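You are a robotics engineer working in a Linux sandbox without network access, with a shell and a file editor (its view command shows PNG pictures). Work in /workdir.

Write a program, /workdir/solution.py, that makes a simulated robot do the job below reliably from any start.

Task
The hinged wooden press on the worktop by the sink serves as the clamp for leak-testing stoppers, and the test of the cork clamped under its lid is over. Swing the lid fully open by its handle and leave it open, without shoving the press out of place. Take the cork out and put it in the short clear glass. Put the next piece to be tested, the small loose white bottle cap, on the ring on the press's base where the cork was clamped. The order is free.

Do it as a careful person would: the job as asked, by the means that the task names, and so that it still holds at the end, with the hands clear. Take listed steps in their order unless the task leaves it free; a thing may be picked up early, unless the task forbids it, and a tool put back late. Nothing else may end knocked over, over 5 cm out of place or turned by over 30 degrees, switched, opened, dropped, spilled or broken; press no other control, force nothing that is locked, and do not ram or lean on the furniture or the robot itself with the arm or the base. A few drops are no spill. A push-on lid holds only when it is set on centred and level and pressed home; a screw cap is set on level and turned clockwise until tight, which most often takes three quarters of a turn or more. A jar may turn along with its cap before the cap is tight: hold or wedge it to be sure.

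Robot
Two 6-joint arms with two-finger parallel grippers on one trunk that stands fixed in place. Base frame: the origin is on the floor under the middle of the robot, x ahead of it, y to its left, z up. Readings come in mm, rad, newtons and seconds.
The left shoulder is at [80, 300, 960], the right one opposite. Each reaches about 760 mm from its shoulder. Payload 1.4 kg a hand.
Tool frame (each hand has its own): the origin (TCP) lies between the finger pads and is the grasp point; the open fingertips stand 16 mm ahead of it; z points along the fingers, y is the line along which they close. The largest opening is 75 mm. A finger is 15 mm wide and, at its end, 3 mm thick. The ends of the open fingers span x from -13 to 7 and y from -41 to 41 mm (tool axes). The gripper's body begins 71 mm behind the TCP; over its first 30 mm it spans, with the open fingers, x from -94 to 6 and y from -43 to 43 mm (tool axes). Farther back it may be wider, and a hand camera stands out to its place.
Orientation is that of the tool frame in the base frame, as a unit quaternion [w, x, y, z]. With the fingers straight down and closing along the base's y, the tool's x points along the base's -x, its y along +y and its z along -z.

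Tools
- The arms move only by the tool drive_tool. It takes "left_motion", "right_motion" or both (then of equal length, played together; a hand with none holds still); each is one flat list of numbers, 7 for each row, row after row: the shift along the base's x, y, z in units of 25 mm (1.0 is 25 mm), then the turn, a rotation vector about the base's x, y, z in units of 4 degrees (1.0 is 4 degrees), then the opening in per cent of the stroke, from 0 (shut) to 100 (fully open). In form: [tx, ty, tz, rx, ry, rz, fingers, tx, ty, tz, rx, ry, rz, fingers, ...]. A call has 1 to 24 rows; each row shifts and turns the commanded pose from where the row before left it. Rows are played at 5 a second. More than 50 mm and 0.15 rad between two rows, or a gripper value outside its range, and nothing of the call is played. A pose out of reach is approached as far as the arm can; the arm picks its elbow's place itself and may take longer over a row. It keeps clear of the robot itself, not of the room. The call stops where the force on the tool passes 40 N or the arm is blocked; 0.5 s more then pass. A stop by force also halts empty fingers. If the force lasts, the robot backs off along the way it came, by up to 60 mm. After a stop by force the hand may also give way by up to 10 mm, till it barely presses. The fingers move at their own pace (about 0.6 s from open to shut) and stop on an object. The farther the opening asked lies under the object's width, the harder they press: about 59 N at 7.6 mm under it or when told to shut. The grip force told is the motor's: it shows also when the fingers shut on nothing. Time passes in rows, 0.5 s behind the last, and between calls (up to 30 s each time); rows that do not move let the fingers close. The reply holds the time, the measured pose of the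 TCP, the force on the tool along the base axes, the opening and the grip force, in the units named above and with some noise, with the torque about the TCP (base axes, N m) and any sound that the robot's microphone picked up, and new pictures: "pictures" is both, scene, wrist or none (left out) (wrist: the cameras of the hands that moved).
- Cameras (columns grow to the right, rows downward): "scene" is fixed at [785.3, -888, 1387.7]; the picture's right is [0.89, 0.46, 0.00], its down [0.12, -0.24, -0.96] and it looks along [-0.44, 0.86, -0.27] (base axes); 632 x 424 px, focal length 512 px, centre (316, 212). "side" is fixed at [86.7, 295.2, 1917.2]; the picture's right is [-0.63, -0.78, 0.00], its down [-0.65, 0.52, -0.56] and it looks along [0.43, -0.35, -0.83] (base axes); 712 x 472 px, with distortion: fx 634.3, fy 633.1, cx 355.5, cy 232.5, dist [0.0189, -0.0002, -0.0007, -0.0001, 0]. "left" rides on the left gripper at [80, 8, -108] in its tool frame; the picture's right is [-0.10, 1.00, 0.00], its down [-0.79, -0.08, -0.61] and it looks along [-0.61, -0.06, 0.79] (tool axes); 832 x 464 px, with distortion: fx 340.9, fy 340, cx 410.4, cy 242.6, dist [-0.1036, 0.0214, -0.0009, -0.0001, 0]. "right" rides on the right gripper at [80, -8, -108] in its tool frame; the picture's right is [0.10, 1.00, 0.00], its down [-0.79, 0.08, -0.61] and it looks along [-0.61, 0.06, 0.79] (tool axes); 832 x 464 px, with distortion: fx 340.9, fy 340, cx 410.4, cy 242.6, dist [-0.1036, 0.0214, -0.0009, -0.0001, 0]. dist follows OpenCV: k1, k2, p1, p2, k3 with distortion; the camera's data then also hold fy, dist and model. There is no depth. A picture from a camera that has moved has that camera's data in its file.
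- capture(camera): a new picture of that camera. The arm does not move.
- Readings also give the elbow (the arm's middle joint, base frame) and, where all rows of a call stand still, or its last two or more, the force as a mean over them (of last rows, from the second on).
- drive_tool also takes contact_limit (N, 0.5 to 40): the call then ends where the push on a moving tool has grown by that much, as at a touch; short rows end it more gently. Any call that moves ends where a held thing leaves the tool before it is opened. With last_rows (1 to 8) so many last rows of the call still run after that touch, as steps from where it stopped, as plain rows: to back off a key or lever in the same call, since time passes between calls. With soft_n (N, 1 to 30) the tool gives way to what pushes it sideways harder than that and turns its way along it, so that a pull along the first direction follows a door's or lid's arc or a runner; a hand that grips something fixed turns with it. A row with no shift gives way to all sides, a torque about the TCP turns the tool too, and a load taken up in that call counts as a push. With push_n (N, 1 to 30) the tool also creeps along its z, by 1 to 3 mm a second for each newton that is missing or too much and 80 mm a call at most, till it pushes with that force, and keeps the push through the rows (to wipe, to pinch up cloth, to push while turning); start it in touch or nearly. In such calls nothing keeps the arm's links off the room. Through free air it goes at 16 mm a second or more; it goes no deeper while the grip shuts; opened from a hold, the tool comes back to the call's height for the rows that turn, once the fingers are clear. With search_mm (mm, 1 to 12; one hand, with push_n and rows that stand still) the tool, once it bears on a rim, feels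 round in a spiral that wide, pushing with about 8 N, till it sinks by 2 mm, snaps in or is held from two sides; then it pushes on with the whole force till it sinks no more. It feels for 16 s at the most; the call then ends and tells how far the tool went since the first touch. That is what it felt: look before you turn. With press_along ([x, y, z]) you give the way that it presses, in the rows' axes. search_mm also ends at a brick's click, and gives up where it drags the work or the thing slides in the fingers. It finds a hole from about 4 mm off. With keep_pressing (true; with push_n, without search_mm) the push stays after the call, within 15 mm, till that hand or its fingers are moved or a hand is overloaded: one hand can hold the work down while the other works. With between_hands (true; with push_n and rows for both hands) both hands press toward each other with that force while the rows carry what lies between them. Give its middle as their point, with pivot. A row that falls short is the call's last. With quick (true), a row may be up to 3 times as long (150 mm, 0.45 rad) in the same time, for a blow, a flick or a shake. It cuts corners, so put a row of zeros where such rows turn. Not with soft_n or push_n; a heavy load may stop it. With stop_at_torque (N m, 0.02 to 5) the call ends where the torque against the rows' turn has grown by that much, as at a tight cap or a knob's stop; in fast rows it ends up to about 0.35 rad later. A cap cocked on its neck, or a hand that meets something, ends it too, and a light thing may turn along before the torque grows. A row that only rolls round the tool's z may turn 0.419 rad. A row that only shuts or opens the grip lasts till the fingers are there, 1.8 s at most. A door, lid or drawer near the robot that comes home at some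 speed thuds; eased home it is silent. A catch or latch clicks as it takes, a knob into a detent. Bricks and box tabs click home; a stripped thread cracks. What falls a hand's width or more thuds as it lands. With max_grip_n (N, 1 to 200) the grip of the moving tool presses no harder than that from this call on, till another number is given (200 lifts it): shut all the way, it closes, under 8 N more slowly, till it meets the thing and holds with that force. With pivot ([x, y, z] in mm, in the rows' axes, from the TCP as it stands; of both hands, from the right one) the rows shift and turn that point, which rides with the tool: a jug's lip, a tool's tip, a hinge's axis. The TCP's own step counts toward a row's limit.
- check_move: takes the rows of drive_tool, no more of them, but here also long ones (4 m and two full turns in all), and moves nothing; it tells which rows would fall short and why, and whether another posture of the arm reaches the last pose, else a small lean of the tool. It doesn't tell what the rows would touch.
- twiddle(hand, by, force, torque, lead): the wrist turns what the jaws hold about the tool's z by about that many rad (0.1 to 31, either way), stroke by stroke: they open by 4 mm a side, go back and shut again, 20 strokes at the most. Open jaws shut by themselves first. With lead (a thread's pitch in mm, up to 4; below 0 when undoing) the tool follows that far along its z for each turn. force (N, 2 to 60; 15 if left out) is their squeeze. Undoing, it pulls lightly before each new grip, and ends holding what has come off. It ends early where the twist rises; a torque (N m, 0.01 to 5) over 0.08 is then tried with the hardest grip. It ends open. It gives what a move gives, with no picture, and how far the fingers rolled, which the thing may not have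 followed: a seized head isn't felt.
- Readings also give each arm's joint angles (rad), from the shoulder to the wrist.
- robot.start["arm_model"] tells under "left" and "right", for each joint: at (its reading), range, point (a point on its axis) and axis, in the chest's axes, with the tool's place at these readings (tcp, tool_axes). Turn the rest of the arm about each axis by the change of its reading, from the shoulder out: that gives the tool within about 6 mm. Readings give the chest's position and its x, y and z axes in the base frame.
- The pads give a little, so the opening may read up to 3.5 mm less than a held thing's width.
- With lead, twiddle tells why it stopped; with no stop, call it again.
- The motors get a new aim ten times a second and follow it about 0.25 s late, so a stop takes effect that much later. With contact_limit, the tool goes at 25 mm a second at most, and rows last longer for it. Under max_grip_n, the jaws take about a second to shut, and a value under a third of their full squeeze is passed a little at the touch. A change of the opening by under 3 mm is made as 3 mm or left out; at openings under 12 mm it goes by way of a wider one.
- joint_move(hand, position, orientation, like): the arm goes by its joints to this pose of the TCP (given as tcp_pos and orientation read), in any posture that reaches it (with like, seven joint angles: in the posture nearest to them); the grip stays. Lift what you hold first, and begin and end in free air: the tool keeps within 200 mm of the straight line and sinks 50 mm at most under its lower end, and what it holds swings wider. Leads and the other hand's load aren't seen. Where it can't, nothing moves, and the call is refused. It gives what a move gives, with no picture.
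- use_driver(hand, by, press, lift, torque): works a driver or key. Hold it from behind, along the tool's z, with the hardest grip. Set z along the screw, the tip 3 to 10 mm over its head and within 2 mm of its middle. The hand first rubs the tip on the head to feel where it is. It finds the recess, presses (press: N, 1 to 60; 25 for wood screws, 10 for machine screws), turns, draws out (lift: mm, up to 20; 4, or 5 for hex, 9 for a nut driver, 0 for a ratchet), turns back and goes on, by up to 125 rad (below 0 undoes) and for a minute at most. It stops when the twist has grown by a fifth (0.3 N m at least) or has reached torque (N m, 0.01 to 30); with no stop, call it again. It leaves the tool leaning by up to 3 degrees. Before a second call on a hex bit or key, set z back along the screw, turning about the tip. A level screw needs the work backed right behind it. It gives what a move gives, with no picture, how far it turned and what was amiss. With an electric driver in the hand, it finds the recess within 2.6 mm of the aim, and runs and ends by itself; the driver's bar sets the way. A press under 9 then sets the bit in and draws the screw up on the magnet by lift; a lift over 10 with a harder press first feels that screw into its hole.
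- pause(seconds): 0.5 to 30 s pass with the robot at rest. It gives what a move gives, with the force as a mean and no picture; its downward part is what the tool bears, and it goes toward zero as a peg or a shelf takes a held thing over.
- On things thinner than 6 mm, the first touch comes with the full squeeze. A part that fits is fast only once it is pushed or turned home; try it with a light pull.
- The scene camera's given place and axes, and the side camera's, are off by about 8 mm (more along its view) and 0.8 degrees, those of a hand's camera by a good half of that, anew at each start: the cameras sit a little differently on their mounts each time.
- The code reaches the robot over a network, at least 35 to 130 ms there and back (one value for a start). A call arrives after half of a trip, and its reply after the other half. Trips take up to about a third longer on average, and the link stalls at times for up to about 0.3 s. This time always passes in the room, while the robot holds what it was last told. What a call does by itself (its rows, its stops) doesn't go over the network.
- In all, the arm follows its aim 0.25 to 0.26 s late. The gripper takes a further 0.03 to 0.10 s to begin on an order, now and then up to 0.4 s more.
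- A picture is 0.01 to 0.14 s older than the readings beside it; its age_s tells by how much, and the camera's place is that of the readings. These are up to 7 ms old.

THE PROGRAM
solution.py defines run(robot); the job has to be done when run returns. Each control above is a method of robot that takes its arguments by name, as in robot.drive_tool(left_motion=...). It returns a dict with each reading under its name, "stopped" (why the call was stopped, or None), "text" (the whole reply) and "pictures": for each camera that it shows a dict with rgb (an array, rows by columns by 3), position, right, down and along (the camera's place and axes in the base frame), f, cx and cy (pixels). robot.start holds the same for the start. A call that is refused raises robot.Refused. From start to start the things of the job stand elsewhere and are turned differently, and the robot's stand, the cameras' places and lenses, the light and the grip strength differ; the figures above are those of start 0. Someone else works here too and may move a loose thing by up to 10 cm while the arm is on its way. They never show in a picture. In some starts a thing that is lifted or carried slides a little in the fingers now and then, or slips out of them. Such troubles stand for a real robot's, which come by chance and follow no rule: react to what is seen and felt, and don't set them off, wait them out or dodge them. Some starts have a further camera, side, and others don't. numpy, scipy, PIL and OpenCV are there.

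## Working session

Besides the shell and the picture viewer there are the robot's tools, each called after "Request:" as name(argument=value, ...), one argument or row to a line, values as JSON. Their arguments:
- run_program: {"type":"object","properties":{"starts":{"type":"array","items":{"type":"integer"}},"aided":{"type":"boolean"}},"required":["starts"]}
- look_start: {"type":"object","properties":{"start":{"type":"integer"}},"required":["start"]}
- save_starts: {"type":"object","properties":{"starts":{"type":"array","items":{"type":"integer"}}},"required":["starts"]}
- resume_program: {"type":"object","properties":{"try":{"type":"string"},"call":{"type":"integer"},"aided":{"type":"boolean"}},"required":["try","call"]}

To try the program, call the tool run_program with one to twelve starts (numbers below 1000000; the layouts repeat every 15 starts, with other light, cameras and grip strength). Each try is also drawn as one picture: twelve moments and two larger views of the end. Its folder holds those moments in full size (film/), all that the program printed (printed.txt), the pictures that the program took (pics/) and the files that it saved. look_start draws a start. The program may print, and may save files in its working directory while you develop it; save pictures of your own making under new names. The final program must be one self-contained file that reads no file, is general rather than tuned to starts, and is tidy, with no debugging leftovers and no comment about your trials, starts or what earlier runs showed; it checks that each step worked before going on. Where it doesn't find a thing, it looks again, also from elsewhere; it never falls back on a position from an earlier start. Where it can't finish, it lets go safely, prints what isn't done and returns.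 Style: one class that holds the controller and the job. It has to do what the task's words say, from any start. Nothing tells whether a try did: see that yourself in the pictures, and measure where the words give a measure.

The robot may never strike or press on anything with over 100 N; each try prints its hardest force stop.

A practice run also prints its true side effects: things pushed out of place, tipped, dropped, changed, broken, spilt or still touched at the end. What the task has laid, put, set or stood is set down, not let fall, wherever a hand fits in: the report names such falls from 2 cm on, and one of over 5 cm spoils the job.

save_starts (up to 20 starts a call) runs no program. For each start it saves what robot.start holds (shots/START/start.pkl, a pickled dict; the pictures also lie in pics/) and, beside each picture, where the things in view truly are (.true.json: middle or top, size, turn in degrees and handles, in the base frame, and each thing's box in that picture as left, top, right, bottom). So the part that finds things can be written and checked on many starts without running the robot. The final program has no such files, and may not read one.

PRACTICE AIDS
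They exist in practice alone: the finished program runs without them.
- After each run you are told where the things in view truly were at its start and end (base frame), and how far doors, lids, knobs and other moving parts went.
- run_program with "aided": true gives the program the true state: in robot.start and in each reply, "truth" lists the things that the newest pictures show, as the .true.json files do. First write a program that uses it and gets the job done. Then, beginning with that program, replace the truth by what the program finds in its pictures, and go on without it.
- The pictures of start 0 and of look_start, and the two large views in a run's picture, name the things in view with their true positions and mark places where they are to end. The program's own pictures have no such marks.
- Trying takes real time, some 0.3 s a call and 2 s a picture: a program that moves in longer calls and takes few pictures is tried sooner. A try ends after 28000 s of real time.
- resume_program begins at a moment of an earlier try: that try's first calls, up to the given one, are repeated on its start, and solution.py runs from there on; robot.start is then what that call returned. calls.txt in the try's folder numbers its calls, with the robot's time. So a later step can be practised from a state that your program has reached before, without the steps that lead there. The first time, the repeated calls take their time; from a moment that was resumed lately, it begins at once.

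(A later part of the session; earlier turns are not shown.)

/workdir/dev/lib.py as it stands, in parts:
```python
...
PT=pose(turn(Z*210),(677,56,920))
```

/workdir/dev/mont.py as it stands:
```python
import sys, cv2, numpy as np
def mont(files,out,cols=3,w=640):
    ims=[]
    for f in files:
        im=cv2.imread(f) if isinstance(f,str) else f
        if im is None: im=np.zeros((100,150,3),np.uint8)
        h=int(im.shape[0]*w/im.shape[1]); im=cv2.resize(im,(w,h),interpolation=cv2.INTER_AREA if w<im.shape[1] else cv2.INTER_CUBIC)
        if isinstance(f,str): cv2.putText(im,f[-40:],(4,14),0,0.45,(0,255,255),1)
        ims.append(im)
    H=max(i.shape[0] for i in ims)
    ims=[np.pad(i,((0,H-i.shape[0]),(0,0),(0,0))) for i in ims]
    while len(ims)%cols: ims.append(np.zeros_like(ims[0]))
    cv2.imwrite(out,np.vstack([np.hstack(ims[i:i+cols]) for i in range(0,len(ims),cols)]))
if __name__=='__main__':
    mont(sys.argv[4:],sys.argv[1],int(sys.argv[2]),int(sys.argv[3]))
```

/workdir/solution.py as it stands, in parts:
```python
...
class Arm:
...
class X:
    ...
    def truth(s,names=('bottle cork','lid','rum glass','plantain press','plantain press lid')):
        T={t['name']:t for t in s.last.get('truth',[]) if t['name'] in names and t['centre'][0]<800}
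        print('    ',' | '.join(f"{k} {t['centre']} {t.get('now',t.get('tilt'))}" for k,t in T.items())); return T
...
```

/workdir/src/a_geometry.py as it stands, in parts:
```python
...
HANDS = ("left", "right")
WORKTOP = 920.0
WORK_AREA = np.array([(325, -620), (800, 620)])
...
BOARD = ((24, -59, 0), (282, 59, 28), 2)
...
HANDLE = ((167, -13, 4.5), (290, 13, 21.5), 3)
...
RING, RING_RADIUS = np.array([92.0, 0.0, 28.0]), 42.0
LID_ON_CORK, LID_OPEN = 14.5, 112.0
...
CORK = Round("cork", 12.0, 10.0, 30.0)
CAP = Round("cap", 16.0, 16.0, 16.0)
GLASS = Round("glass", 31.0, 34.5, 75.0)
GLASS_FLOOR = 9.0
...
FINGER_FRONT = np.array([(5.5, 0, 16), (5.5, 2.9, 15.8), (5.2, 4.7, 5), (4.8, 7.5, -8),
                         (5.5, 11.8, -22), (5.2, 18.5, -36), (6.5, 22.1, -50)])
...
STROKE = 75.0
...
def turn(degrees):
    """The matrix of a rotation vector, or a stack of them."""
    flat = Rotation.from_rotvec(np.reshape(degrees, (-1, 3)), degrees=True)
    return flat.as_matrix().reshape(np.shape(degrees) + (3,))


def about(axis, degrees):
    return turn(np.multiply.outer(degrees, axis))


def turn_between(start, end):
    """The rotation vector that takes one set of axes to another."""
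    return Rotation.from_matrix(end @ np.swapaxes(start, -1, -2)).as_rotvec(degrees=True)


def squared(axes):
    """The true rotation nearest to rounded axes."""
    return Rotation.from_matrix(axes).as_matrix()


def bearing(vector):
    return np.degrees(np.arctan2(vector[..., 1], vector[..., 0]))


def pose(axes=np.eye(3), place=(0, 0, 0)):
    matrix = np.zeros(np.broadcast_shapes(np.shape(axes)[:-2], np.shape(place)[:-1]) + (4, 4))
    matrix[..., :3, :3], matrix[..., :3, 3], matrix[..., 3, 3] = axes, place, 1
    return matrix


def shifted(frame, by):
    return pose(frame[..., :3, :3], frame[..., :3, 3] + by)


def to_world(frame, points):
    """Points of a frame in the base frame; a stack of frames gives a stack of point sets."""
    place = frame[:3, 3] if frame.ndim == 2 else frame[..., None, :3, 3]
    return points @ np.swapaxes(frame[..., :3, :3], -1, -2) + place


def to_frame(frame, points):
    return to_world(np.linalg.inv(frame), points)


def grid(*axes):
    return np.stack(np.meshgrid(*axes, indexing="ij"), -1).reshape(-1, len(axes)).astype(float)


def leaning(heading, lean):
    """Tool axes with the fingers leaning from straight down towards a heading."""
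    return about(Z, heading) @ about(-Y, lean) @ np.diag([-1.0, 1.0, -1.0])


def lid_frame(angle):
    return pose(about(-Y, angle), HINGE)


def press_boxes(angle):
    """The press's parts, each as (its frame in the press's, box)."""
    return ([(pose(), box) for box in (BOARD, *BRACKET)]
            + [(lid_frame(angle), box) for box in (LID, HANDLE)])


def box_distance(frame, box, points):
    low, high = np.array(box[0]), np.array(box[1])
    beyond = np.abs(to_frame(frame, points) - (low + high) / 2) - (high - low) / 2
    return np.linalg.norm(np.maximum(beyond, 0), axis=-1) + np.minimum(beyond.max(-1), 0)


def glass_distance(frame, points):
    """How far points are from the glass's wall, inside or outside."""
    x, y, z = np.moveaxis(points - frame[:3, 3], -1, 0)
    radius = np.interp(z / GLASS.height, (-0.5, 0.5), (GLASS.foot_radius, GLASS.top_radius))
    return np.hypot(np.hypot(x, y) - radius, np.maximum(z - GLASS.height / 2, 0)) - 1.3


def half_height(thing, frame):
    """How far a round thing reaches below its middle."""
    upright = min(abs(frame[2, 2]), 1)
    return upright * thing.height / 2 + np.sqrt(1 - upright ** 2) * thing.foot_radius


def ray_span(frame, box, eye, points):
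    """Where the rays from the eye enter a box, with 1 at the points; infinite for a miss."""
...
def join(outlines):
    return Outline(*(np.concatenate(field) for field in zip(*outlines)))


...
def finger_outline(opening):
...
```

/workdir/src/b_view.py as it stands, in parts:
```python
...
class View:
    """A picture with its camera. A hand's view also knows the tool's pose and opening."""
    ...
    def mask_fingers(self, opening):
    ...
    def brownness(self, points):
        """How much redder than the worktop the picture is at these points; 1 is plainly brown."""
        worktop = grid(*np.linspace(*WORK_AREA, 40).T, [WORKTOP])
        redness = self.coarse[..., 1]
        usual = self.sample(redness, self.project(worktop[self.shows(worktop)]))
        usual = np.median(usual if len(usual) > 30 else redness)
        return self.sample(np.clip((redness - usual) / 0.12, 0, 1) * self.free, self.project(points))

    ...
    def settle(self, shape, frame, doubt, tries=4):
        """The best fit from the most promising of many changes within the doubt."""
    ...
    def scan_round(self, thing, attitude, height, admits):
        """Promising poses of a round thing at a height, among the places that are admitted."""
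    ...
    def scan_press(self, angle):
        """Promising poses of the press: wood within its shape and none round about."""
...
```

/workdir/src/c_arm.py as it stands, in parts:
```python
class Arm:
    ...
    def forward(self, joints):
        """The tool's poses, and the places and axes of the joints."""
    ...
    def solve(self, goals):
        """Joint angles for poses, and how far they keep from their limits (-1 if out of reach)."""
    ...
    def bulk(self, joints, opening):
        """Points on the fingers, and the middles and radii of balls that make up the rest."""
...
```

```bash
cd /workdir; cat > src/d_job.py <<'E'
Plan = namedtuple("Plan", "cost hand path")
Hold = namedtuple("Hold", "hand thing frame width")

FINGERTIP, FINGER_CORNER = np.array([-2.0, 0.0, 12.0]), FINGER_FRONT[0]
GOOD_PRESS, GOOD_THING = 0.55, 0.55
HANDLE_OPENING = 46.0
ATTEMPTS = 6


class Setback(Exception):
    """A step did not work out and may be tried again."""


class Job:
    """The controller and the job."""

    def __init__(self, robot):
        self.robot = robot
        self.reading = dict(robot.start)
        self.fixed_cameras = [name for name in robot.start["pictures"] if name not in HANDS]
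        self.arms = {hand: Arm(robot.start, hand) for hand in HANDS}
        self.aim = {hand: self.tool(hand) for hand in HANDS}
        self.opening = dict.fromkeys(HANDS, STROKE)
        self.told_mount = {hand: np.linalg.inv(self.tool(hand)) @ View(robot.start["pictures"][hand]).camera
                           for hand in HANDS}
        self.mount, self.mount_score = dict(self.told_mount), dict.fromkeys(HANDS, 0.5)
        self.working = None
        self.press, self.lid = None, LID_ON_CORK
        self.places, self.hints = {}, {}
        self.hold = None

    # ---- moving ----

    def tool(self, hand):
        w, *vector = self.reading[f"{hand}_orientation"]
        return pose(Rotation.from_quat([*vector, w]).as_matrix(), self.reading[f"{hand}_tcp_pos"])

    def drive(self, hand, aims, **options):
        """Play one row for each commanded pose, and watch for stops and for a lost load."""
        for first in range(0, len(aims), 24):
            path = np.concatenate([[self.aim[hand]], aims[first:first + 24]])
            rows = np.c_[np.diff(path[:, :3, 3], axis=0) / 25,
                         turn_between(path[:-1, :3, :3], path[1:, :3, :3]) / 4,
                         np.full(len(path) - 1, 100 * self.opening[hand] / STROKE)]
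            reply = self.robot.drive_tool(**{f"{hand}_motion": rows.ravel().tolist()}, **options)
            self.reading.update(reply)
            fell_short = reply["stopped"] or any("reach" in name for name in reply)
            self.aim[hand] = self.tool(hand) if fell_short else path[-1]
            if reply["stopped"]:
                self.reading.update(self.robot.pause(seconds=1))
            self.check_hold()
            if reply["stopped"]:
                raise Setback(f"the {hand} hand was stopped: {reply['stopped']}")

    def check_hold(self):
        if self.hold and self.reading[f"{self.hold.hand}_opening"] < self.hold.width / 2:
            lost, self.hold = self.hold, None
            self.hints[lost.thing] = self.tool(lost.hand)[:3, 3]
            raise Setback(f"the {lost.thing.name} slipped out of the fingers")

    def follow(self, hand, goals):
        """Go through poses, with the command as far ahead of the soft arm as it is now."""
        lead = self.aim[hand][:3, 3] - self.tool(hand)[:3, 3]
        self.drive(hand, shifted(goals, lead / max(1, np.linalg.norm(lead) / 20)))

    def glide(self, hand, goal, within=None):
        """Go straight to a pose; with a tolerance, make up for what the arm falls short by."""
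        for _ in range(4 if within else 1):
            shift = goal[:3, 3] - self.tool(hand)[:3, 3]
            swing = turn_between(self.aim[hand][:3, :3], goal[:3, :3])
            if within and np.linalg.norm(shift) < within:
                break
            count = 1 + int(max(np.linalg.norm(shift) / 15, np.linalg.norm(swing) / 5))
            left = np.linspace(1, 0, count + 1)[1:, None]
            self.follow(hand, pose(turn(-left * swing) @ goal[:3, :3], goal[:3, 3] - left * shift))

    def travel(self, hand, goal):
        """Go to a pose by the joints, on a curve that bulges away from what is in the way."""
        if self.working not in (None, hand):
            self.park(self.working)
        self.working, arm = hand, self.arms[hand]
        start, end = arm.solve(np.array([self.aim[hand], goal]))[0]
        bulges = np.random.default_rng(0).normal(size=(160, 6)) * np.linspace(0, 16, 160)[:, None]

        def curve(bulge, count):
            share = np.linspace(0, 1, count + 1)[:, None]
            joints = start + share * (end - start) + 4 * share * (1 - share) * bulge[..., None, :]
            return np.clip(joints, arm.low, arm.high)

        tight = self.tightness(hand, curve(bulges, 16).reshape(-1, 6), STROKE, 40, 35).reshape(160, -1)
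        best = np.argmin(np.mean(tight ** 3, 1) + np.linalg.norm(bulges, axis=1) / 400)
        if tight[best, 2:-2].max() >= 1:
            raise Setback(f"the {hand} hand has no free way")
        for count in itertools.count(1):
            path = arm.forward(curve(bulges[best], count))[0]
            if (np.linalg.norm(np.diff(path[:, :3, 3], axis=0), axis=1).max() < (22 if self.hold else 34)
                    and np.linalg.norm(turn_between(path[:-1, :3, :3], path[1:, :3, :3]), axis=1).max() < 6.5):
                return self.drive(hand, path[1:])

    def park(self, hand):
        """Draw a hand back to where it is out of the way and overlooks the worktop."""
        base = self.arms[hand].points[0]
        heading = -10 * np.sign(base[1])
        place = (*(base + about(Z, heading) @ X * 250)[:2], WORKTOP + 185)
        self.working, self.opening[hand] = None, STROKE
        self.travel(hand, pose(leaning(heading, 28), place))
        self.working = None

    def grip(self, hand, opening, **options):
        """Move the fingers, wait till they rest and return their opening."""
        self.opening[hand] = opening
        before = np.inf
        for _ in range(5):
            self.drive(hand, np.array([self.aim[hand]] * 2), **options)
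            now = self.reading[f"{hand}_opening"]
            if abs(now - opening) < 1 or abs(now - before) < 0.7:
                break
            before = now
        return now

    # ---- planning ----

    def distance(self, points, lid, handled):
        """How far points are from everything known, but for the thing being handled."""
        gaps = [points[..., 2] - WORKTOP]
        if self.press is not None:
            gaps += [box_distance(self.press @ frame, box, points)
                     for frame, box in press_boxes(lid) if box is not handled]
        for thing, frame in self.places.items():
            if thing is GLASS:
                gaps.append(glass_distance(frame, points))
            elif thing is not handled:
                gaps.append(np.linalg.norm(points - frame[:3, 3], axis=-1) - 18)
        return np.min(gaps, 0)

    def tightness(self, hand, joints, opening, finger_room, body_room=20, lid=None, handled=None):
        """How much of the room it should have the arm lacks in each posture; 1 is a touch."""
        lid = self.lid if lid is None else lid
        fingers, balls, radii = self.arms[hand].bulk(joints, opening)
        fingers, balls = (self.distance(points, lid, handled) for points in (fingers, balls))
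        return np.maximum(1 - np.minimum(fingers.min(1) / finger_room, (balls - radii).min(1) / body_room), 0)

    def choose(self, hand, paths, dislike, opening, finger_room, lid=None, handled=None):
        """The path that best keeps clear of things and of the joints' limits."""
        count, length = paths.shape[:2]
        joints, slack = self.arms[hand].solve(paths.reshape(-1, 4, 4))
        tight = self.tightness(hand, joints, opening, np.resize(finger_room, len(joints)),
                               lid=lid if lid is None else np.tile(lid, count), handled=handled)
        strain = 3 * tight ** 2 + np.maximum(1 - slack / 10, 0) ** 2
        cost = np.where((slack < 0) | (tight >= 1), np.inf, strain).reshape(count, length).max(1) + dislike
        return Plan(cost.min(), hand, paths[np.argmin(cost)])

    @staticmethod
    def best(plans, purpose):
        plan = min(plans, key=lambda plan: plan.cost)
        if np.isinf(plan.cost):
            raise Setback(f"no hand can {purpose}")
        return plan

    @staticmethod
    def backed(goals, distances):
        """Poses drawn back along their fingers; the distances add an axis."""
        return goals[..., None, :, :] @ pose(place=np.multiply.outer(distances, -Z))

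    def plan_look(self, hand, spot):
        side, lean, back = grid((-30, 0, 30), np.arange(20, 61, 5), (130, 170, 210, 260)).T
        poses = pose(leaning(self.arms[hand].heading(spot) + side, lean), spot) @ pose(place=np.outer(back, -Z))
        too_low = np.maximum(WORKTOP + 125 - poses[:, 2, 3], 0)
        dislike = (side / 60) ** 2 + ((back - 190) / 150) ** 2 + lean / 60 + too_low / 10
        return self.choose(hand, poses[:, None], dislike, STROKE, 45)

    def plan_swing(self, hand):
        """A way to hold the handle from the side through the swing, in the press's frame."""
        angles = np.linspace(self.lid, LID_OPEN - 3, 25)
        share = np.linspace(0, 1, len(angles))
        ways = grid((-1, 1), (210, 225, 240), (-25, -15, -5, 5), (5, 15, 25, 35), (0, 10, 20, 30))
        side, radius, first, last, roll = ways.T[:, :, None]
        slant = first + (last - first) * share
        axes = (about(X, 90 - 90 * side) @ about(-Z, side * slant) @ about(X, side * roll * share)
                @ np.c_[-X, Z, Y])
        places = radius[..., None] * X + Z * (HANDLE[0][2] + HANDLE[1][2]) / 2
        swings = self.press @ lid_frame(angles) @ pose(axes, places) @ pose(place=3 * Z)
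        paths = np.hstack([self.backed(swings[:, 0], [75]), swings[:, ::3], self.backed(swings[:, -1], [60])])
        lids = np.r_[self.lid, angles[::3], LID_OPEN]
        dislike = (roll[:, 0] / 45) ** 2 + (first[:, 0] / 90) ** 2 + (last[:, 0] / 90) ** 2
        plan = self.choose(hand, paths, dislike, HANDLE_OPENING, 15, lids, HANDLE)
        chosen = np.argmin(np.abs(paths - plan.path).sum((1, 2, 3)))
        return plan._replace(path=np.linalg.inv(self.press) @ swings[chosen])

    def grasp(self, thing, axes):
        """The tool pose that takes a thing by its upper part, with the fingertips just clear."""
        frame = self.places[thing]
        half = half_height(thing, frame)
        places = frame[:3, 3] - axes @ FINGERTIP
        places[..., 2] = frame[2, 3] - half + max(3.5, 2 * half - 15) - (axes @ FINGER_CORNER)[..., 2]
        return pose(axes, places)

    def plan_pick(self, hand, thing, liked_lean):
        frame = self.places[thing]
        heading = self.arms[hand].heading(frame[:3, 3])
        sides = np.arange(-60, 61, 10)
        if abs(frame[2, 2]) < 0.7:
            sides = (bearing(frame[:3, 2]) - heading + grid((-6, 0, 6), (0, 90, 180, 270)).sum(1) + 180) % 360 - 180
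        side, lean = grid(sides, np.arange(14, 67, 2)).T
        paths = self.backed(self.grasp(thing, leaning(heading + side, lean)), (70, 35, 0))
        dislike = (side / 50) ** 2 + ((lean - liked_lean) / 15) ** 2
        return self.choose(hand, paths, dislike, STROKE - 15, (20, 8, 3), handled=thing)

    def set_down(self, hold, spot, axes):
        """The tool pose that rests the held thing on a spot."""
        carried = pose(axes) @ hold.frame
        places = spot - carried[..., :3, 3]
        places[..., 2] = np.maximum(places[..., 2] + half_height(hold.thing, carried),
                                    spot[2] + 2 - (axes @ FINGER_CORNER)[..., 2])
        return pose(axes, places)

    def plan_set_down(self, hand, hold, spot):
        side, lean = grid(np.arange(-40, 41, 10), np.arange(14, 67, 1)).T
        axes = leaning(self.arms[hand].heading(spot) + side, lean)
        paths = self.backed(self.set_down(hold, spot, axes), (60, 30, 0))
        tilt = np.degrees(np.arcsin(np.minimum(np.abs((axes @ hold.frame[:3, 2])[:, 2]), 1)))
        dislike = (side / 50) ** 2 + (np.minimum(tilt, 90 - tilt) / 10) ** 2
        return self.choose(hand, paths, dislike, hold.width + 12, (20, 8, 2))

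    def plan_into_glass(self, hand, hold):
        """The way in that brings the cork lowest while the fingers still fit."""
        rim = self.places[GLASS][:3, 3] + Z * GLASS.height / 2
        side, lean, ahead, depth = grid((-20, 0, 20), np.arange(17, 58, 4), np.arange(-9, 13, 3), np.arange(5, 30, 2)).T
        heading = self.arms[hand].heading(rim) + side
        goals = pose(leaning(heading, lean), rim + about(Z, heading) @ X * ahead[:, None] - np.outer(depth, Z))
        paths = np.stack([shifted(goals, np.outer(depth + 55, Z)), shifted(goals, 15 * Z), goals], 1)
        dislike = (side / 50) ** 2 + ((goals @ hold.frame)[:, 2, 3] - WORKTOP) / 10
        return self.choose(hand, paths, dislike, hold.width + 3, (20, 3, 3))

    # ---- seeing ----

    def look(self, camera):
        """A new view; a hand's camera is set right by where it shows that hand's fingers."""
        view = View(self.robot.capture(camera=camera)["pictures"][camera])
        if camera in HANDS:
            opening = self.reading[f"{camera}_opening"]
            view.tool = view.camera @ np.linalg.inv(self.told_mount[camera])
            if self.mount_score[camera] < 0.8 and opening > STROKE / 2:
                match = view.settle(lambda eye: finger_outline(opening), view.tool, np.array([0.3, 0.3, 0.3, 4, 4, 4, 0]))
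                if match.score > self.mount_score[camera]:
                    self.mount[camera] = np.linalg.inv(match.frame) @ match.view.camera
                    self.mount_score[camera] = match.score
            view.camera = view.tool @ self.mount[camera]
            view.mask_fingers(opening)
        return view

    def spot_press(self, view, angle):
        """The best match for the press anywhere in a picture, or None."""
        shape, doubt = partial(press_outline, angle), view.doubt(12, 5, 6)
        matches = [view.settle(shape, frame, doubt, 2) for frame in view.scan_press(angle)]
        matches = [match for match in matches if match.seen > 0.5]
        if matches:
            match = view.settle(shape, max(matches, key=lambda match: match.score).frame, doubt)
            if match.score > GOOD_PRESS:
                return match
        return None

    def find_press(self):
        """Find the press afresh. A hand tells its place best, a fixed camera how it is turned."""
        self.press = None
        for spot in [None, *self.search_spots(None)]:
            if spot is not None:
                self.look_at(spot)
            views = [self.look(camera) for camera in (*self.fixed_cameras, *HANDS)]
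            for angle in dict.fromkeys((self.lid, LID_ON_CORK, LID_OPEN)):
                matches = [match for match in (self.spot_press(view, angle) for view in views) if match]
                if matches:
                    fixed = [match for match in matches if match.view.tool is None]
                    axes = squared(np.mean([match.frame[:3, :3] for match in fixed or matches], 0))
                    ring = to_world(matches[-1].frame, RING)
                    self.press, self.lid = pose(axes, ring - axes @ RING), angle
                    self.press[2, 3] = WORKTOP
                    return views[-2:]
        raise Setback("the press is not to be seen")

    def sight_press(self, view, angles=None):
        """Bring the press's pose, and its lid's angle among those given, up to date."""
        for level in (8, 25):
            matches = {angle: view.settle(partial(press_outline, angle), self.press, view.doubt(level, 4))
                       for angle in angles or [self.lid]}
            angle = max(matches, key=lambda angle: matches[angle].score)
            if matches[angle].score > GOOD_PRESS and matches[angle].seen > 0.25:
                self.press, self.lid = matches[angle].frame, angle
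                return matches[angle]
        self.press_lost = True
        raise Setback("the press is not where it was")

    def supports(self, view, thing):
        """The heights that a thing may rest on, each with a test of places in plain view there."""
        def on_worktop(places):
            good = np.all((places[:, :2] > WORK_AREA[0]) & (places[:, :2] < WORK_AREA[1]), 1)
            for frame, box in press_boxes(self.lid):
                good &= ray_span(self.press @ frame, box, view.eye, places) > 1
            feet = places * (1, 1, 0) + Z * (WORKTOP + 10)
            return good & (box_distance(self.press, BOARD, feet) > thing.foot_radius - 8)

        def on_board(places):
            x, y, _ = to_frame(self.press, places).T
            return (x > BOARD[0][0] + 12) & (x < BOARD[1][0]) & (np.abs(y) < BOARD[1][1])

        return [(WORKTOP, on_worktop)] + [(WORKTOP + BOARD[1][2], on_board)] * (thing is not GLASS)

    @staticmethod
    def looks_like(thing, match):
        if match.score < GOOD_THING or match.seen < 0.55:
            return False
        brown = match.view.brownness(to_world(match.frame, grid(*[(-4, 4)] * 3))).mean()
        return thing is GLASS or (brown > 0.4) == (thing is CORK)

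    def sight(self, view, thing, attitudes=(np.eye(3),)):
        """Bring a thing's pose up to date, near where it was or else anywhere in the picture."""
        shape = partial(round_outline, thing)

        def guesses():
            if thing in self.places:
                yield [self.places[thing]]
            for attitude in attitudes:
                yield [frame for height, admits in self.supports(view, thing)
                       for frame in view.scan_round(thing, attitude, height + half_height(thing, attitude), admits)]

        for frames in guesses():
            matches = [view.settle(shape, frame, view.doubt(6, 4, 8), 2) for frame in frames]
            matches = [match for match in matches if self.looks_like(thing, match)]
            if matches:
                match = max(matches, key=lambda match: match.score)
                self.places[thing] = match.frame
                return match
        return None

    def track(self, view, thing):
        """Sight a thing that the hand is closing in on; it must still be about where it was."""
        before = self.places[thing][:3, 3]
        match = self.sight(view, thing)
        if not match:
            self.hints[thing] = self.places.pop(thing)[:3, 3]
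            raise Setback(f"the {thing.name} is not where it was")
        if np.linalg.norm(match.frame[:3, 3] - before) > 25:
            raise Setback(f"the {thing.name} stands elsewhere")
        return match

    def search_spots(self, hint):
        spots = grid((430, 620), (250, -250, 80, -80, 420, -420), [WORKTOP])
        if hint is None:
            return spots
        return [np.r_[hint[:2], WORKTOP], *sorted(spots, key=lambda spot: np.linalg.norm(spot - hint))]

    def look_at(self, spot):
        """Bring a hand's camera to bear on a spot and return its view."""
        hands = [self.hold.hand] if self.hold else HANDS
        plans = [self.plan_look(hand, spot) for hand in hands]
        plan = self.best([plan._replace(cost=plan.cost + 0.3 * (plan.hand != self.working)) for plan in plans],
                         "look there")
        self.opening[plan.hand] = 0 if self.hold else STROKE
        self.travel(plan.hand, plan.path[0])
        return self.look(plan.hand)

    def locate(self, thing):
        """Search the worktop for a thing whose place is not known."""
        if thing in self.places:
            return
        attitudes = [np.eye(3)]
        if thing is not GLASS:
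            attitudes += list(about(Z, np.arange(0, 180, 22.5)) @ about(Y, 90))
        for spot in self.search_spots(self.hints.get(thing)):
            if self.sight(self.look_at(spot), thing, attitudes):
                return
        raise Setback(f"the {thing.name} is not to be seen")

    def sight_hold(self, view):
        """Bring the held thing's pose in the fingers up to date."""
        match = view.settle(partial(round_outline, self.hold.thing), view.tool @ self.hold.frame,
                            np.array([6, 6, 6, 3, 3, 4, 0]))
        if match.score > GOOD_THING:
            frame = np.linalg.inv(view.tool) @ view.camera @ np.linalg.inv(match.view.camera) @ match.frame
            self.hold = self.hold._replace(frame=frame)
        return match

    def cork_in_glass(self):
        self.locate(GLASS)
        match = self.track(self.look_at(self.places[GLASS][:3, 3]), GLASS)
        floor = grid(*[np.arange(-24, 25, 2)] * 2, [GLASS_FLOOR + 11 - GLASS.height / 2])
        floor = floor[np.linalg.norm(floor[:, :2], axis=1) < 24]
        self.share = np.mean(match.view.brownness(floor + match.frame[:3, 3]) > 0.5)
        return self.share > 0.12

    # ---- the job ----

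    def ring(self):
        return to_world(self.press, RING)

    def survey(self):
        for hand in HANDS:
            self.park(hand)
        views = self.find_press()
        for thing, view in itertools.product((GLASS, CAP), views):
            if thing not in self.places:
                self.sight(view, thing)
        self.locate(GLASS)

    def open_lid(self):
        if self.lid < LID_OPEN:
            self.swing(self.best([self.plan_swing(hand) for hand in HANDS], "swing the lid"))
        self.sight_press(self.look_at(self.ring()), (LID_ON_CORK, LID_OPEN - 16, LID_OPEN - 8, LID_OPEN - 4, LID_OPEN))
        if self.lid < LID_OPEN:
            raise Setback("the lid is not fully open")
        self.places[CORK] = pose(place=self.ring() + Z * CORK.height / 2)

    def swing(self, plan):
        hand, path = plan.hand, plan.path
        self.opening[hand] = HANDLE_OPENING
        self.travel(hand, self.backed(self.press @ path[0], [75])[0])
        try:
            for back in (55, 25, 0):
                self.sight_press(self.look(hand))
                self.glide(hand, self.backed(self.press @ path[0], [back])[0])
            self.glide(hand, self.press @ path[0], within=3)
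            if not 10 < self.grip(hand, 0, max_grip_n=HANDLE_GRIP) < 30:
                raise Setback("the fingers missed the handle")
            for first in range(1, len(path), 4):
                self.follow(hand, self.press @ path[first:first + 4])
            self.lid = LID_OPEN
        finally:
            self.grip(hand, 60, max_grip_n=200)
            self.glide(hand, self.backed(self.tool(hand), [60])[0])

    def pick(self, thing, plan):
        hand, axes = plan.hand, plan.path[-1, :3, :3]
        self.opening[hand] = STROKE - 15
        self.travel(hand, plan.path[0])
        hover = plan.path[0]
        try:
            for back in (45, 18, 0):
                self.track(self.look(hand), thing)
                self.glide(hand, self.backed(self.grasp(thing, axes), [back])[0])
            self.glide(hand, self.grasp(thing, axes), within=2.5)
            self.track(self.look(hand), thing)
            self.glide(hand, self.grasp(thing, axes), within=2.5)
            width = self.grip(hand, 0, max_grip_n=20)
            if not 12 < width < 38:
                self.grip(hand, STROKE - 15)
                raise Setback(f"the fingers missed the {thing.name}")
            frame = np.linalg.inv(self.tool(hand)) @ self.places.pop(thing)
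            frame[1, 3] = 0
            self.hold = Hold(hand, thing, frame, width)
        finally:
            self.glide(hand, hover)

    def let_go(self, gap):
        hold, self.hold = self.hold, None
        self.hints[hold.thing] = self.tool(hold.hand)[:3, 3]
        if self.grip(hold.hand, hold.width + gap) < hold.width + 2:
            self.grip(hold.hand, hold.width + gap + 4)

    def move_cork(self):
        if not self.hold:
            if CORK not in self.places and self.cork_in_glass():
                return
            self.locate(CORK)
            self.locate(GLASS)
            nominal = Hold(None, CORK, pose(place=16 * Z), 22)
            hands = [hand for hand in HANDS if np.isfinite(self.plan_into_glass(hand, nominal).cost)]
            self.pick(CORK, self.best([self.plan_pick(hand, CORK, 30) for hand in hands or HANDS], "take the cork"))
        self.locate(GLASS)
        hand = self.hold.hand
        plan = self.best([self.plan_into_glass(hand, self.hold)], "reach into the glass")
        hover, goal = shifted(plan.path[[0, -1]], -self.places[GLASS][:3, 3])
        self.travel(hand, plan.path[0])
        try:
            for above in (hover[2, 3] - goal[2, 3] - 15, 25, 10, 0):
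                view = self.look(hand)
                self.sight_hold(view)
                if above > 10:
                    self.track(view, GLASS)
                self.glide(hand, shifted(goal, self.places[GLASS][:3, 3] + Z * above))
            self.glide(hand, shifted(goal, self.places[GLASS][:3, 3]), within=2)
            self.let_go(4.5)
        finally:
            here = self.tool(hand)
            self.glide(hand, shifted(here, Z * (plan.path[0, 2, 3] - here[2, 3])))
        if not self.cork_in_glass():
            raise Setback("the cork is not in the glass")

    def cap_on_ring(self):
        x, y, z = to_frame(self.press, self.places[CAP][:3, 3]) - RING
        return np.hypot(x, y) < 15 and z > 0

    def move_cap(self):
        if not self.hold:
            self.locate(CAP)
            plans = []
            for hand in HANDS:
                holds = [Hold(hand, CAP, np.linalg.inv(self.grasp(CAP, leaning(0, lean))) @ self.places[CAP], 32)
                         for lean in (45,)]
                down = self.plan_set_down(hand, holds[0], self.ring())
                lean = np.degrees(np.arccos(-down.path[-1, 2, 2]))
                plan = self.plan_pick(hand, CAP, lean)
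                plans.append(plan._replace(cost=plan.cost + down.cost))
            self.pick(CAP, self.best(plans, "take the cap to the ring"))
        hand = self.hold.hand
        plan = self.best([self.plan_set_down(hand, self.hold, self.ring())], "reach the ring")
        axes = plan.path[-1, :3, :3]
        self.travel(hand, plan.path[0])
        try:
            for back in (35, 14, -1):
                view = self.look(hand)
                self.sight_hold(view)
                self.sight_press(view)
                goal = self.backed(self.set_down(self.hold, self.ring(), axes), [back])[0]
                self.glide(hand, goal)
            self.glide(hand, goal, within=2.5)
            self.let_go(14)
            self.places[CAP] = pose(place=self.ring() + Z * CAP.height / 2)
        finally:
            self.glide(hand, plan.path[0])
        view = self.look_at(self.ring())
        self.sight_press(view)
        self.track(view, CAP)
        if not self.cap_on_ring():
            raise Setback("the cap is not on the ring")

    def attempt(self, step):
        for _ in range(ATTEMPTS):
            try:
                step()
                return True
            except (Setback, self.robot.Refused) as why:
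                print(f"Trying again: {why}")
        return False

    def run(self):
        for step in (self.survey, self.open_lid, self.move_cork, self.move_cap):
            if not self.attempt(step):
                print("Not done:", step.__name__)
                break
        if self.working:
            self.park(self.working)

HANDLE_GRIP = 3


def run(robot):
    Job(robot).run()
E
python3 - <<'E'
s=open('/workdir/src/a_geometry.py').read()
s=s.replace('''    upright = min(abs(frame[2, 2]), 1)''','''    upright = np.minimum(np.abs(frame[..., 2, 2]), 1)''')
open('/workdir/src/a_geometry.py','w').write(s)
E
cat > dev/wrap.py <<'E'


# ---- development logging ----
import pickle, traceback, time as _time
np.set_printoptions(precision=1, suppress=True, linewidth=200)
_LOG, _EV, _TXT = [], [], []
def _say(*a): _TXT.append(' '.join(str(x) for x in a))
class _Rec:
    def __init__(s, r):
        s.r = r; s.start = r.start; s.Refused = r.Refused; s.truth = {}; s.note('start', {}, r.start)
    def note(s, n, k, r):
        r2 = dict(r)
        if r.get('pictures'):
            r2['pictures'] = {c: {**p, 'rgb': cv2.imencode('.png', np.ascontiguousarray(p['rgb']))[1]} for c, p in r['pictures'].items()}
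        _LOG.append((n, k, r2))
        for t in r.get('truth') or []:
            if t['name'] in ('bottle cork', 'lid', 'rum glass', 'plantain press', 'plantain press lid') and t['centre'][0] < 820: s.truth[t['name']] = t
    def __getattr__(s, n):
        def f(**k):
            r = getattr(s.r, n)(**k); s.note(n, k, r)
            if n == 'drive_tool':
                h = 'left' if 'left_motion' in k else 'right'
                _say(f"#{len(_LOG)-1} t{r['time_s']:.1f} {h} rows {len(k[h+'_motion'])//7} pos {r[h+'_tcp_pos']} F {r[h+'_ft_force']} open {r[h+'_opening']} {r[h+'_grip_force']}", r['stopped'] or '', [v for a, v in r.items() if 'reach' in a or 'sound' in a or 'heard' in a] or '')
            elif n == 'capture': _say(f"#{len(_LOG)-1} capture {k['camera']}", {a: (t['centre'], t.get('now', t.get('tilt'))) for a, t in s.truth.items() if a in [x['name'] for x in r.get('truth') or []]} or '')
            return r
        return f
def _spy(name, show):
    old = getattr(Job, name)
    def new(self, *a, **k):
        t = _time.process_time()
        try: out = old(self, *a, **k)
        except Setback as e:
            _say('   ', name, 'SETBACK', e); raise
        _say('   ', name, show(self, out, *a), f'[{_time.process_time()-t:.1f}s]'); return out
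    setattr(Job, name, new)
def _m(kind, m, extra=None):
    if not m: return f'{kind} none'
    _EV.append((m.view.index, kind, extra, m.frame, m.view.camera, m.score))
    return f'{kind} #{m.view.index} score {m.score:.2f} seen {m.seen:.2f} at {m.frame[:3,3]} up {m.frame[2,2]:.1f} yaw {bearing(m.frame[:3,0]):.1f}'
def _p(s, p, *a):
    g = p.path[-1]
    return f'{p.hand} cost {p.cost:.2f} goal {g[:3,3]} lean {np.degrees(np.arccos(-g[2,2])):.0f} head {bearing(g[:3,2]):.0f}'
_look = Job.look
def _look2(self, c):
    v = _look(self, c); v.index = len(_LOG) - 1
    if c in HANDS: _EV.append((v.index, 'view', self.reading[c + '_opening'], v.tool, v.camera, self.mount_score[c]))
    return v
Job.look = _look2
_spy('sight', lambda s, m, v, t, *a: _m(t.name, m))
_spy('sight_press', lambda s, m, *a: _m('press', m, s.lid) + f' lid {s.lid}')
_spy('spot_press', lambda s, m, v, a: _m('press', m, a))
_spy('sight_hold', lambda s, m, v: _m(s.hold.thing.name, m) + f' in tool {s.hold.frame[:3,3]} axis {s.hold.frame[:3,2]*10}')
_spy('cork_in_glass', lambda s, r: (r, getattr(s, 'share', None)))
for _n in ('plan_pick', 'plan_set_down', 'plan_into_glass', 'plan_look', 'plan_swing'): _spy(_n, _p)
def run(robot):
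    job = None
    try:
        job = Job(_Rec(robot)); job.run()
        print('mount', job.mount_score, 'time', job.reading['time_s'], 'calls', len(_LOG))
    except Exception:
        print(traceback.format_exc()[-1500:])
    finally:
        pickle.dump((_LOG, _EV), open('log.pkl', 'wb')); open('trace.txt', 'w').write('\n'.join(_TXT) + '\n')
E
cat > dev/build.sh <<'E'
#!/bin/bash
cd /workdir; cat src/*.py > solution.py
for f in "$@"; do cat dev/$f.py >> solution.py; done
python3 -c "import ast;ast.parse(open('solution.py').read())"
E
chmod +x dev/build.sh; dev/build.sh wrap; cd dev; cat > t7.py <<'E'
from lib import *
class R: start=pickle.load(open('../shots/0/start.pkl','rb'))
j=Job(R)
def P(n,p,t):
    g=p.path[-1]; print(n,f'{p.hand} cost {p.cost:.2f} goal {g[:3,3]} lean {np.degrees(np.arccos(-g[2,2])):.0f} head {bearing(g[:3,2]):.0f}  {time.time()-t:.1f}s')
for dy in (0,50):
    j.press=shifted(PT,Y*dy); j.lid=14.5; j.places={GLASS:pose(place=(450,230,957.5)),CAP:pose(place=(520,-250+dy,928))}
    for h in HANDS:
        t=time.time(); p=j.plan_swing(h); P('swing',p,t)
        for k,a in((0,14.5),(-1,109)): print('   ',(np.linalg.inv(lid_frame(a))@p.path[k])[:3].T.ravel().round(2).tolist())
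    j.lid=112; j.places[CORK]=pose(place=j.ring()+Z*15)
    for h in HANDS:
        t=time.time(); P('look',j.plan_look(h,j.ring()),t)
        t=time.time(); P('cork',j.plan_pick(h,CORK,30),t)
    hold=Hold('left',CORK,np.linalg.inv(j.grasp(CORK,leaning(0,44)))@j.places.pop(CORK),22)
    for g in ((364,222),(450,230),(561,257),(650,280)):
        j.places[GLASS]=pose(place=(*g,957.5)); t=time.time(); p=j.plan_into_glass('left',hold); P('glass',p,t); print('    cork',(p.path[-1]@hold.frame)[:3,3])
    for h in HANDS:
        hold=Hold(h,CAP,np.linalg.inv(j.grasp(CAP,leaning(0,45)))@j.places[CAP],32)
        t=time.time(); p=j.plan_set_down(h,hold,j.ring()); P('down',p,t)
        t=time.time(); P('cap',j.plan_pick(h,CAP,np.degrees(np.arccos(-p.path[-1,2,2]))),t)
E
python3 t7.py
```

```text
swing left cost 0.70 goal [-87.3   2.4 245.1] lean 101 head 127  0.4s
    [-0.91, -0.42, 0.0, 0.0, -0.0, 1.0, -0.42, 0.91, 0.0, 223.73, 2.72, 13.0]
    [-0.91, 0.42, 0.0, -0.21, -0.45, 0.87, 0.37, 0.78, 0.5, 226.1, 2.35, 14.5]
swing right cost inf goal [-80.6  -3.  230.1] lean 85 head -88  0.4s
    [-0.91, -0.42, 0.0, -0.0, -0.0, -1.0, 0.42, -0.91, 0.0, 211.27, -2.72, 13.0]
    [-1.0, 0.09, -0.0, -0.0, -0.0, -1.0, -0.09, -1.0, 0.0, 209.74, -2.99, 13.0]
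look left cost 0.68 goal [ 501.2   61.9 1078.2] lean 40 head -28  0.0s
cork left cost 0.64 goal [589.   14.5 978.6] lean 42 head -28  0.1s
look right cost 0.68 goal [ 502.7  -44.6 1078.2] lean 40 head 30  0.0s
cork right cost 0.87 goal [588.9   5.1 978.3] lean 44 head 30  0.1s
glass left cost 3.41 goal [364. 222. 972.] lean 21 head -14  0.7s
    cork [366.9 221.3 954.1]
glass left cost 3.41 goal [450. 230. 972.] lean 21 head -10  0.6s
    cork [453.  229.5 954.1]
glass left cost 3.91 goal [567.  256.5 976. ] lean 33 head -5  0.7s
    cork [573.6 255.9 959.1]
glass left cost 4.93 goal [659.  279.7 982. ] lean 49 head -2  0.9s
    cork [670.1 279.3 967.6]
down left cost 0.00 goal [588.6  14.7 966.7] lean 45 head -28  0.1s
cap left cost inf goal [ 521.7 -245.5  940.4] lean 14 head -110  0.1s
down right cost 0.00 goal [588.8   5.1 966.7] lean 45 head 30  0.1s
cap right cost 0.00 goal [ 510.3 -251.1  938.8] lean 44 head 6  0.1s
swing left cost 0.55 goal [-82.3   2.5 230.5] lean 93 head 123  0.4s
    [-0.91, -0.42, 0.0, 0.0, -0.0, 1.0, -0.42, 0.91, 0.0, 208.73, 2.72, 13.0]
    [-0.97, 0.26, 0.0, -0.13, -0.48, 0.87, 0.22, 0.84, 0.5, 210.67, 2.51, 14.5]
swing right cost inf goal [-80.6  -3.  230.1] lean 85 head -88  0.4s
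    [-0.91, -0.42, 0.0, -0.0, -0.0, -1.0, 0.42, -0.91, 0.0, 211.27, -2.72, 13.0]
    [-1.0, 0.09, -0.0, -0.0, -0.0, -1.0, -0.09, -1.0, 0.0, 209.74, -2.99, 13.0]
look left cost 0.60 goal [ 508.3   99.8 1087.3] lean 35 head -24  0.0s
cork left cost 0.28 goal [589.1  63.7 979. ] lean 38 head -24  0.1s
look right cost 0.77 goal [ 497.5   -6.9 1068.2] lean 45 head 34  0.0s
cork right cost 1.78 goal [588.6  54.2 977.5] lean 50 head 34  0.1s
glass left cost 3.41 goal [364. 222. 972.] lean 21 head -14  0.6s
    cork [366.9 221.3 954.1]
glass left cost 3.41 goal [450. 230. 972.] lean 21 head -10  0.6s
    cork [453.  229.5 954.1]
glass left cost 3.91 goal [567.  256.5 976. ] lean 33 head -5  0.7s
    cork [573.6 255.9 959.1]
glass left cost 4.93 goal [659.  279.7 982. ] lean 49 head -2  1.0s
    cork [670.1 279.3 967.6]
down left cost 0.00 goal [588.3  64.  966.7] lean 45 head -24  0.1s
cap left cost 2.38 goal [ 512.8 -192.1  937.7] lean 52 head -47  0.1s
down right cost 0.29 goal [588.6  54.2 967. ] lean 48 head 34  0.1s
cap right cost 0.02 goal [ 510.2 -202.1  938.6] lean 46 head 12  0.1s
```

Request:
run_program(
  starts=[4],
  aided=true,
)

```text
start 4: the program ran to its end; ended at 130 s after 97 calls; force stops 0; side effects: rum glass tipped; rum glass was pushed out of place; picture: runs/006_start4/film.png
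truly, at the start (base frame, mm): plantain press lid middle [591.0, 6.0, 994.0], turned to 14.5 degrees (shut 0.0, open 112.0); bottle cork middle [597.0, 10.0, 963.0], turned -90.0 degrees; rum glass middle [427.0, 268.0, 958.0], turned -54.0 degrees; lid middle [520.0, -250.0, 928.0], turned -90.0 degrees; ring on the plantain press top [597.0, 10.0, 948.0], turned 120.0 degrees; cutlery cupboard left drawer middle [519.0, 230.0, 765.0], slid to 0.0 (shut 0.0, open 420.0); plantain press middle [562.0, -11.0, 948.0], turned -60.0 degrees
truly, at the end (base frame, mm): plantain press lid middle [720.0, 81.0, 1050.0], turned to 112.0 degrees (shut 0.0, open 112.0); bottle cork middle [490.0, 559.0, 935.0], turned -142.0 degrees; rum glass middle [418.0, 382.0, 954.0], turned -4.0 degrees; lid middle [520.0, -250.0, 928.0], turned -90.0 degrees; ring on the plantain press top [597.0, 10.0, 948.0], turned 120.0 degrees; plantain press middle [562.0, -10.0, 948.0], turned -60.0 degrees; cutlery cupboard left drawer middle [519.0, 230.0, 765.0], slid to 0.0 (shut 0.0, open 420.0); cutlery cupboard right drawer middle [519.0, -214.0, 765.0], slid to 0.0 (shut 0.0, open 420.0)
truly, parts that move: plantain press lid turns from 0 (shut) to 112 (open) degrees: 14.5 at the start, 14.5 to 112 on the way, 112 at the end; cutlery cupboard left drawer slides from 0 (shut) to 420 (open) mm: 0 at the start, 0 to 0 on the way, 0 at the end; cutlery cupboard right drawer slides from 0 (shut) to 420 (open) mm: 0 at the start, 0 to 0 on the way, 0 at the end; spray bottle trigger turns from 0 (shut) to 20 (open) degrees: -0 at the start, -0 to -0 on the way, -0 at the end; toaster oven door turns from 0 (shut) to 86 (open) degrees: -0 at the start, -0 to -0 on the way, -0 at the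 end; waffle iron switch slides from 0 (shut) to 4 (open) mm: -0 at the start, -0 to -0 on the way, -0 at the end
Trying again: the glass is not where it was
Trying again: the glass is not where it was
Trying again: the glass is not where it was
Trying again: the glass is not where it was
Trying again: the glass is not where it was
Trying again: the glass is not where it was
Not done: move_cork
mount {'left': np.float64(0.7161787399270597), 'right': np.float64(0.8258220468846337)} time 130.3 calls 98
```

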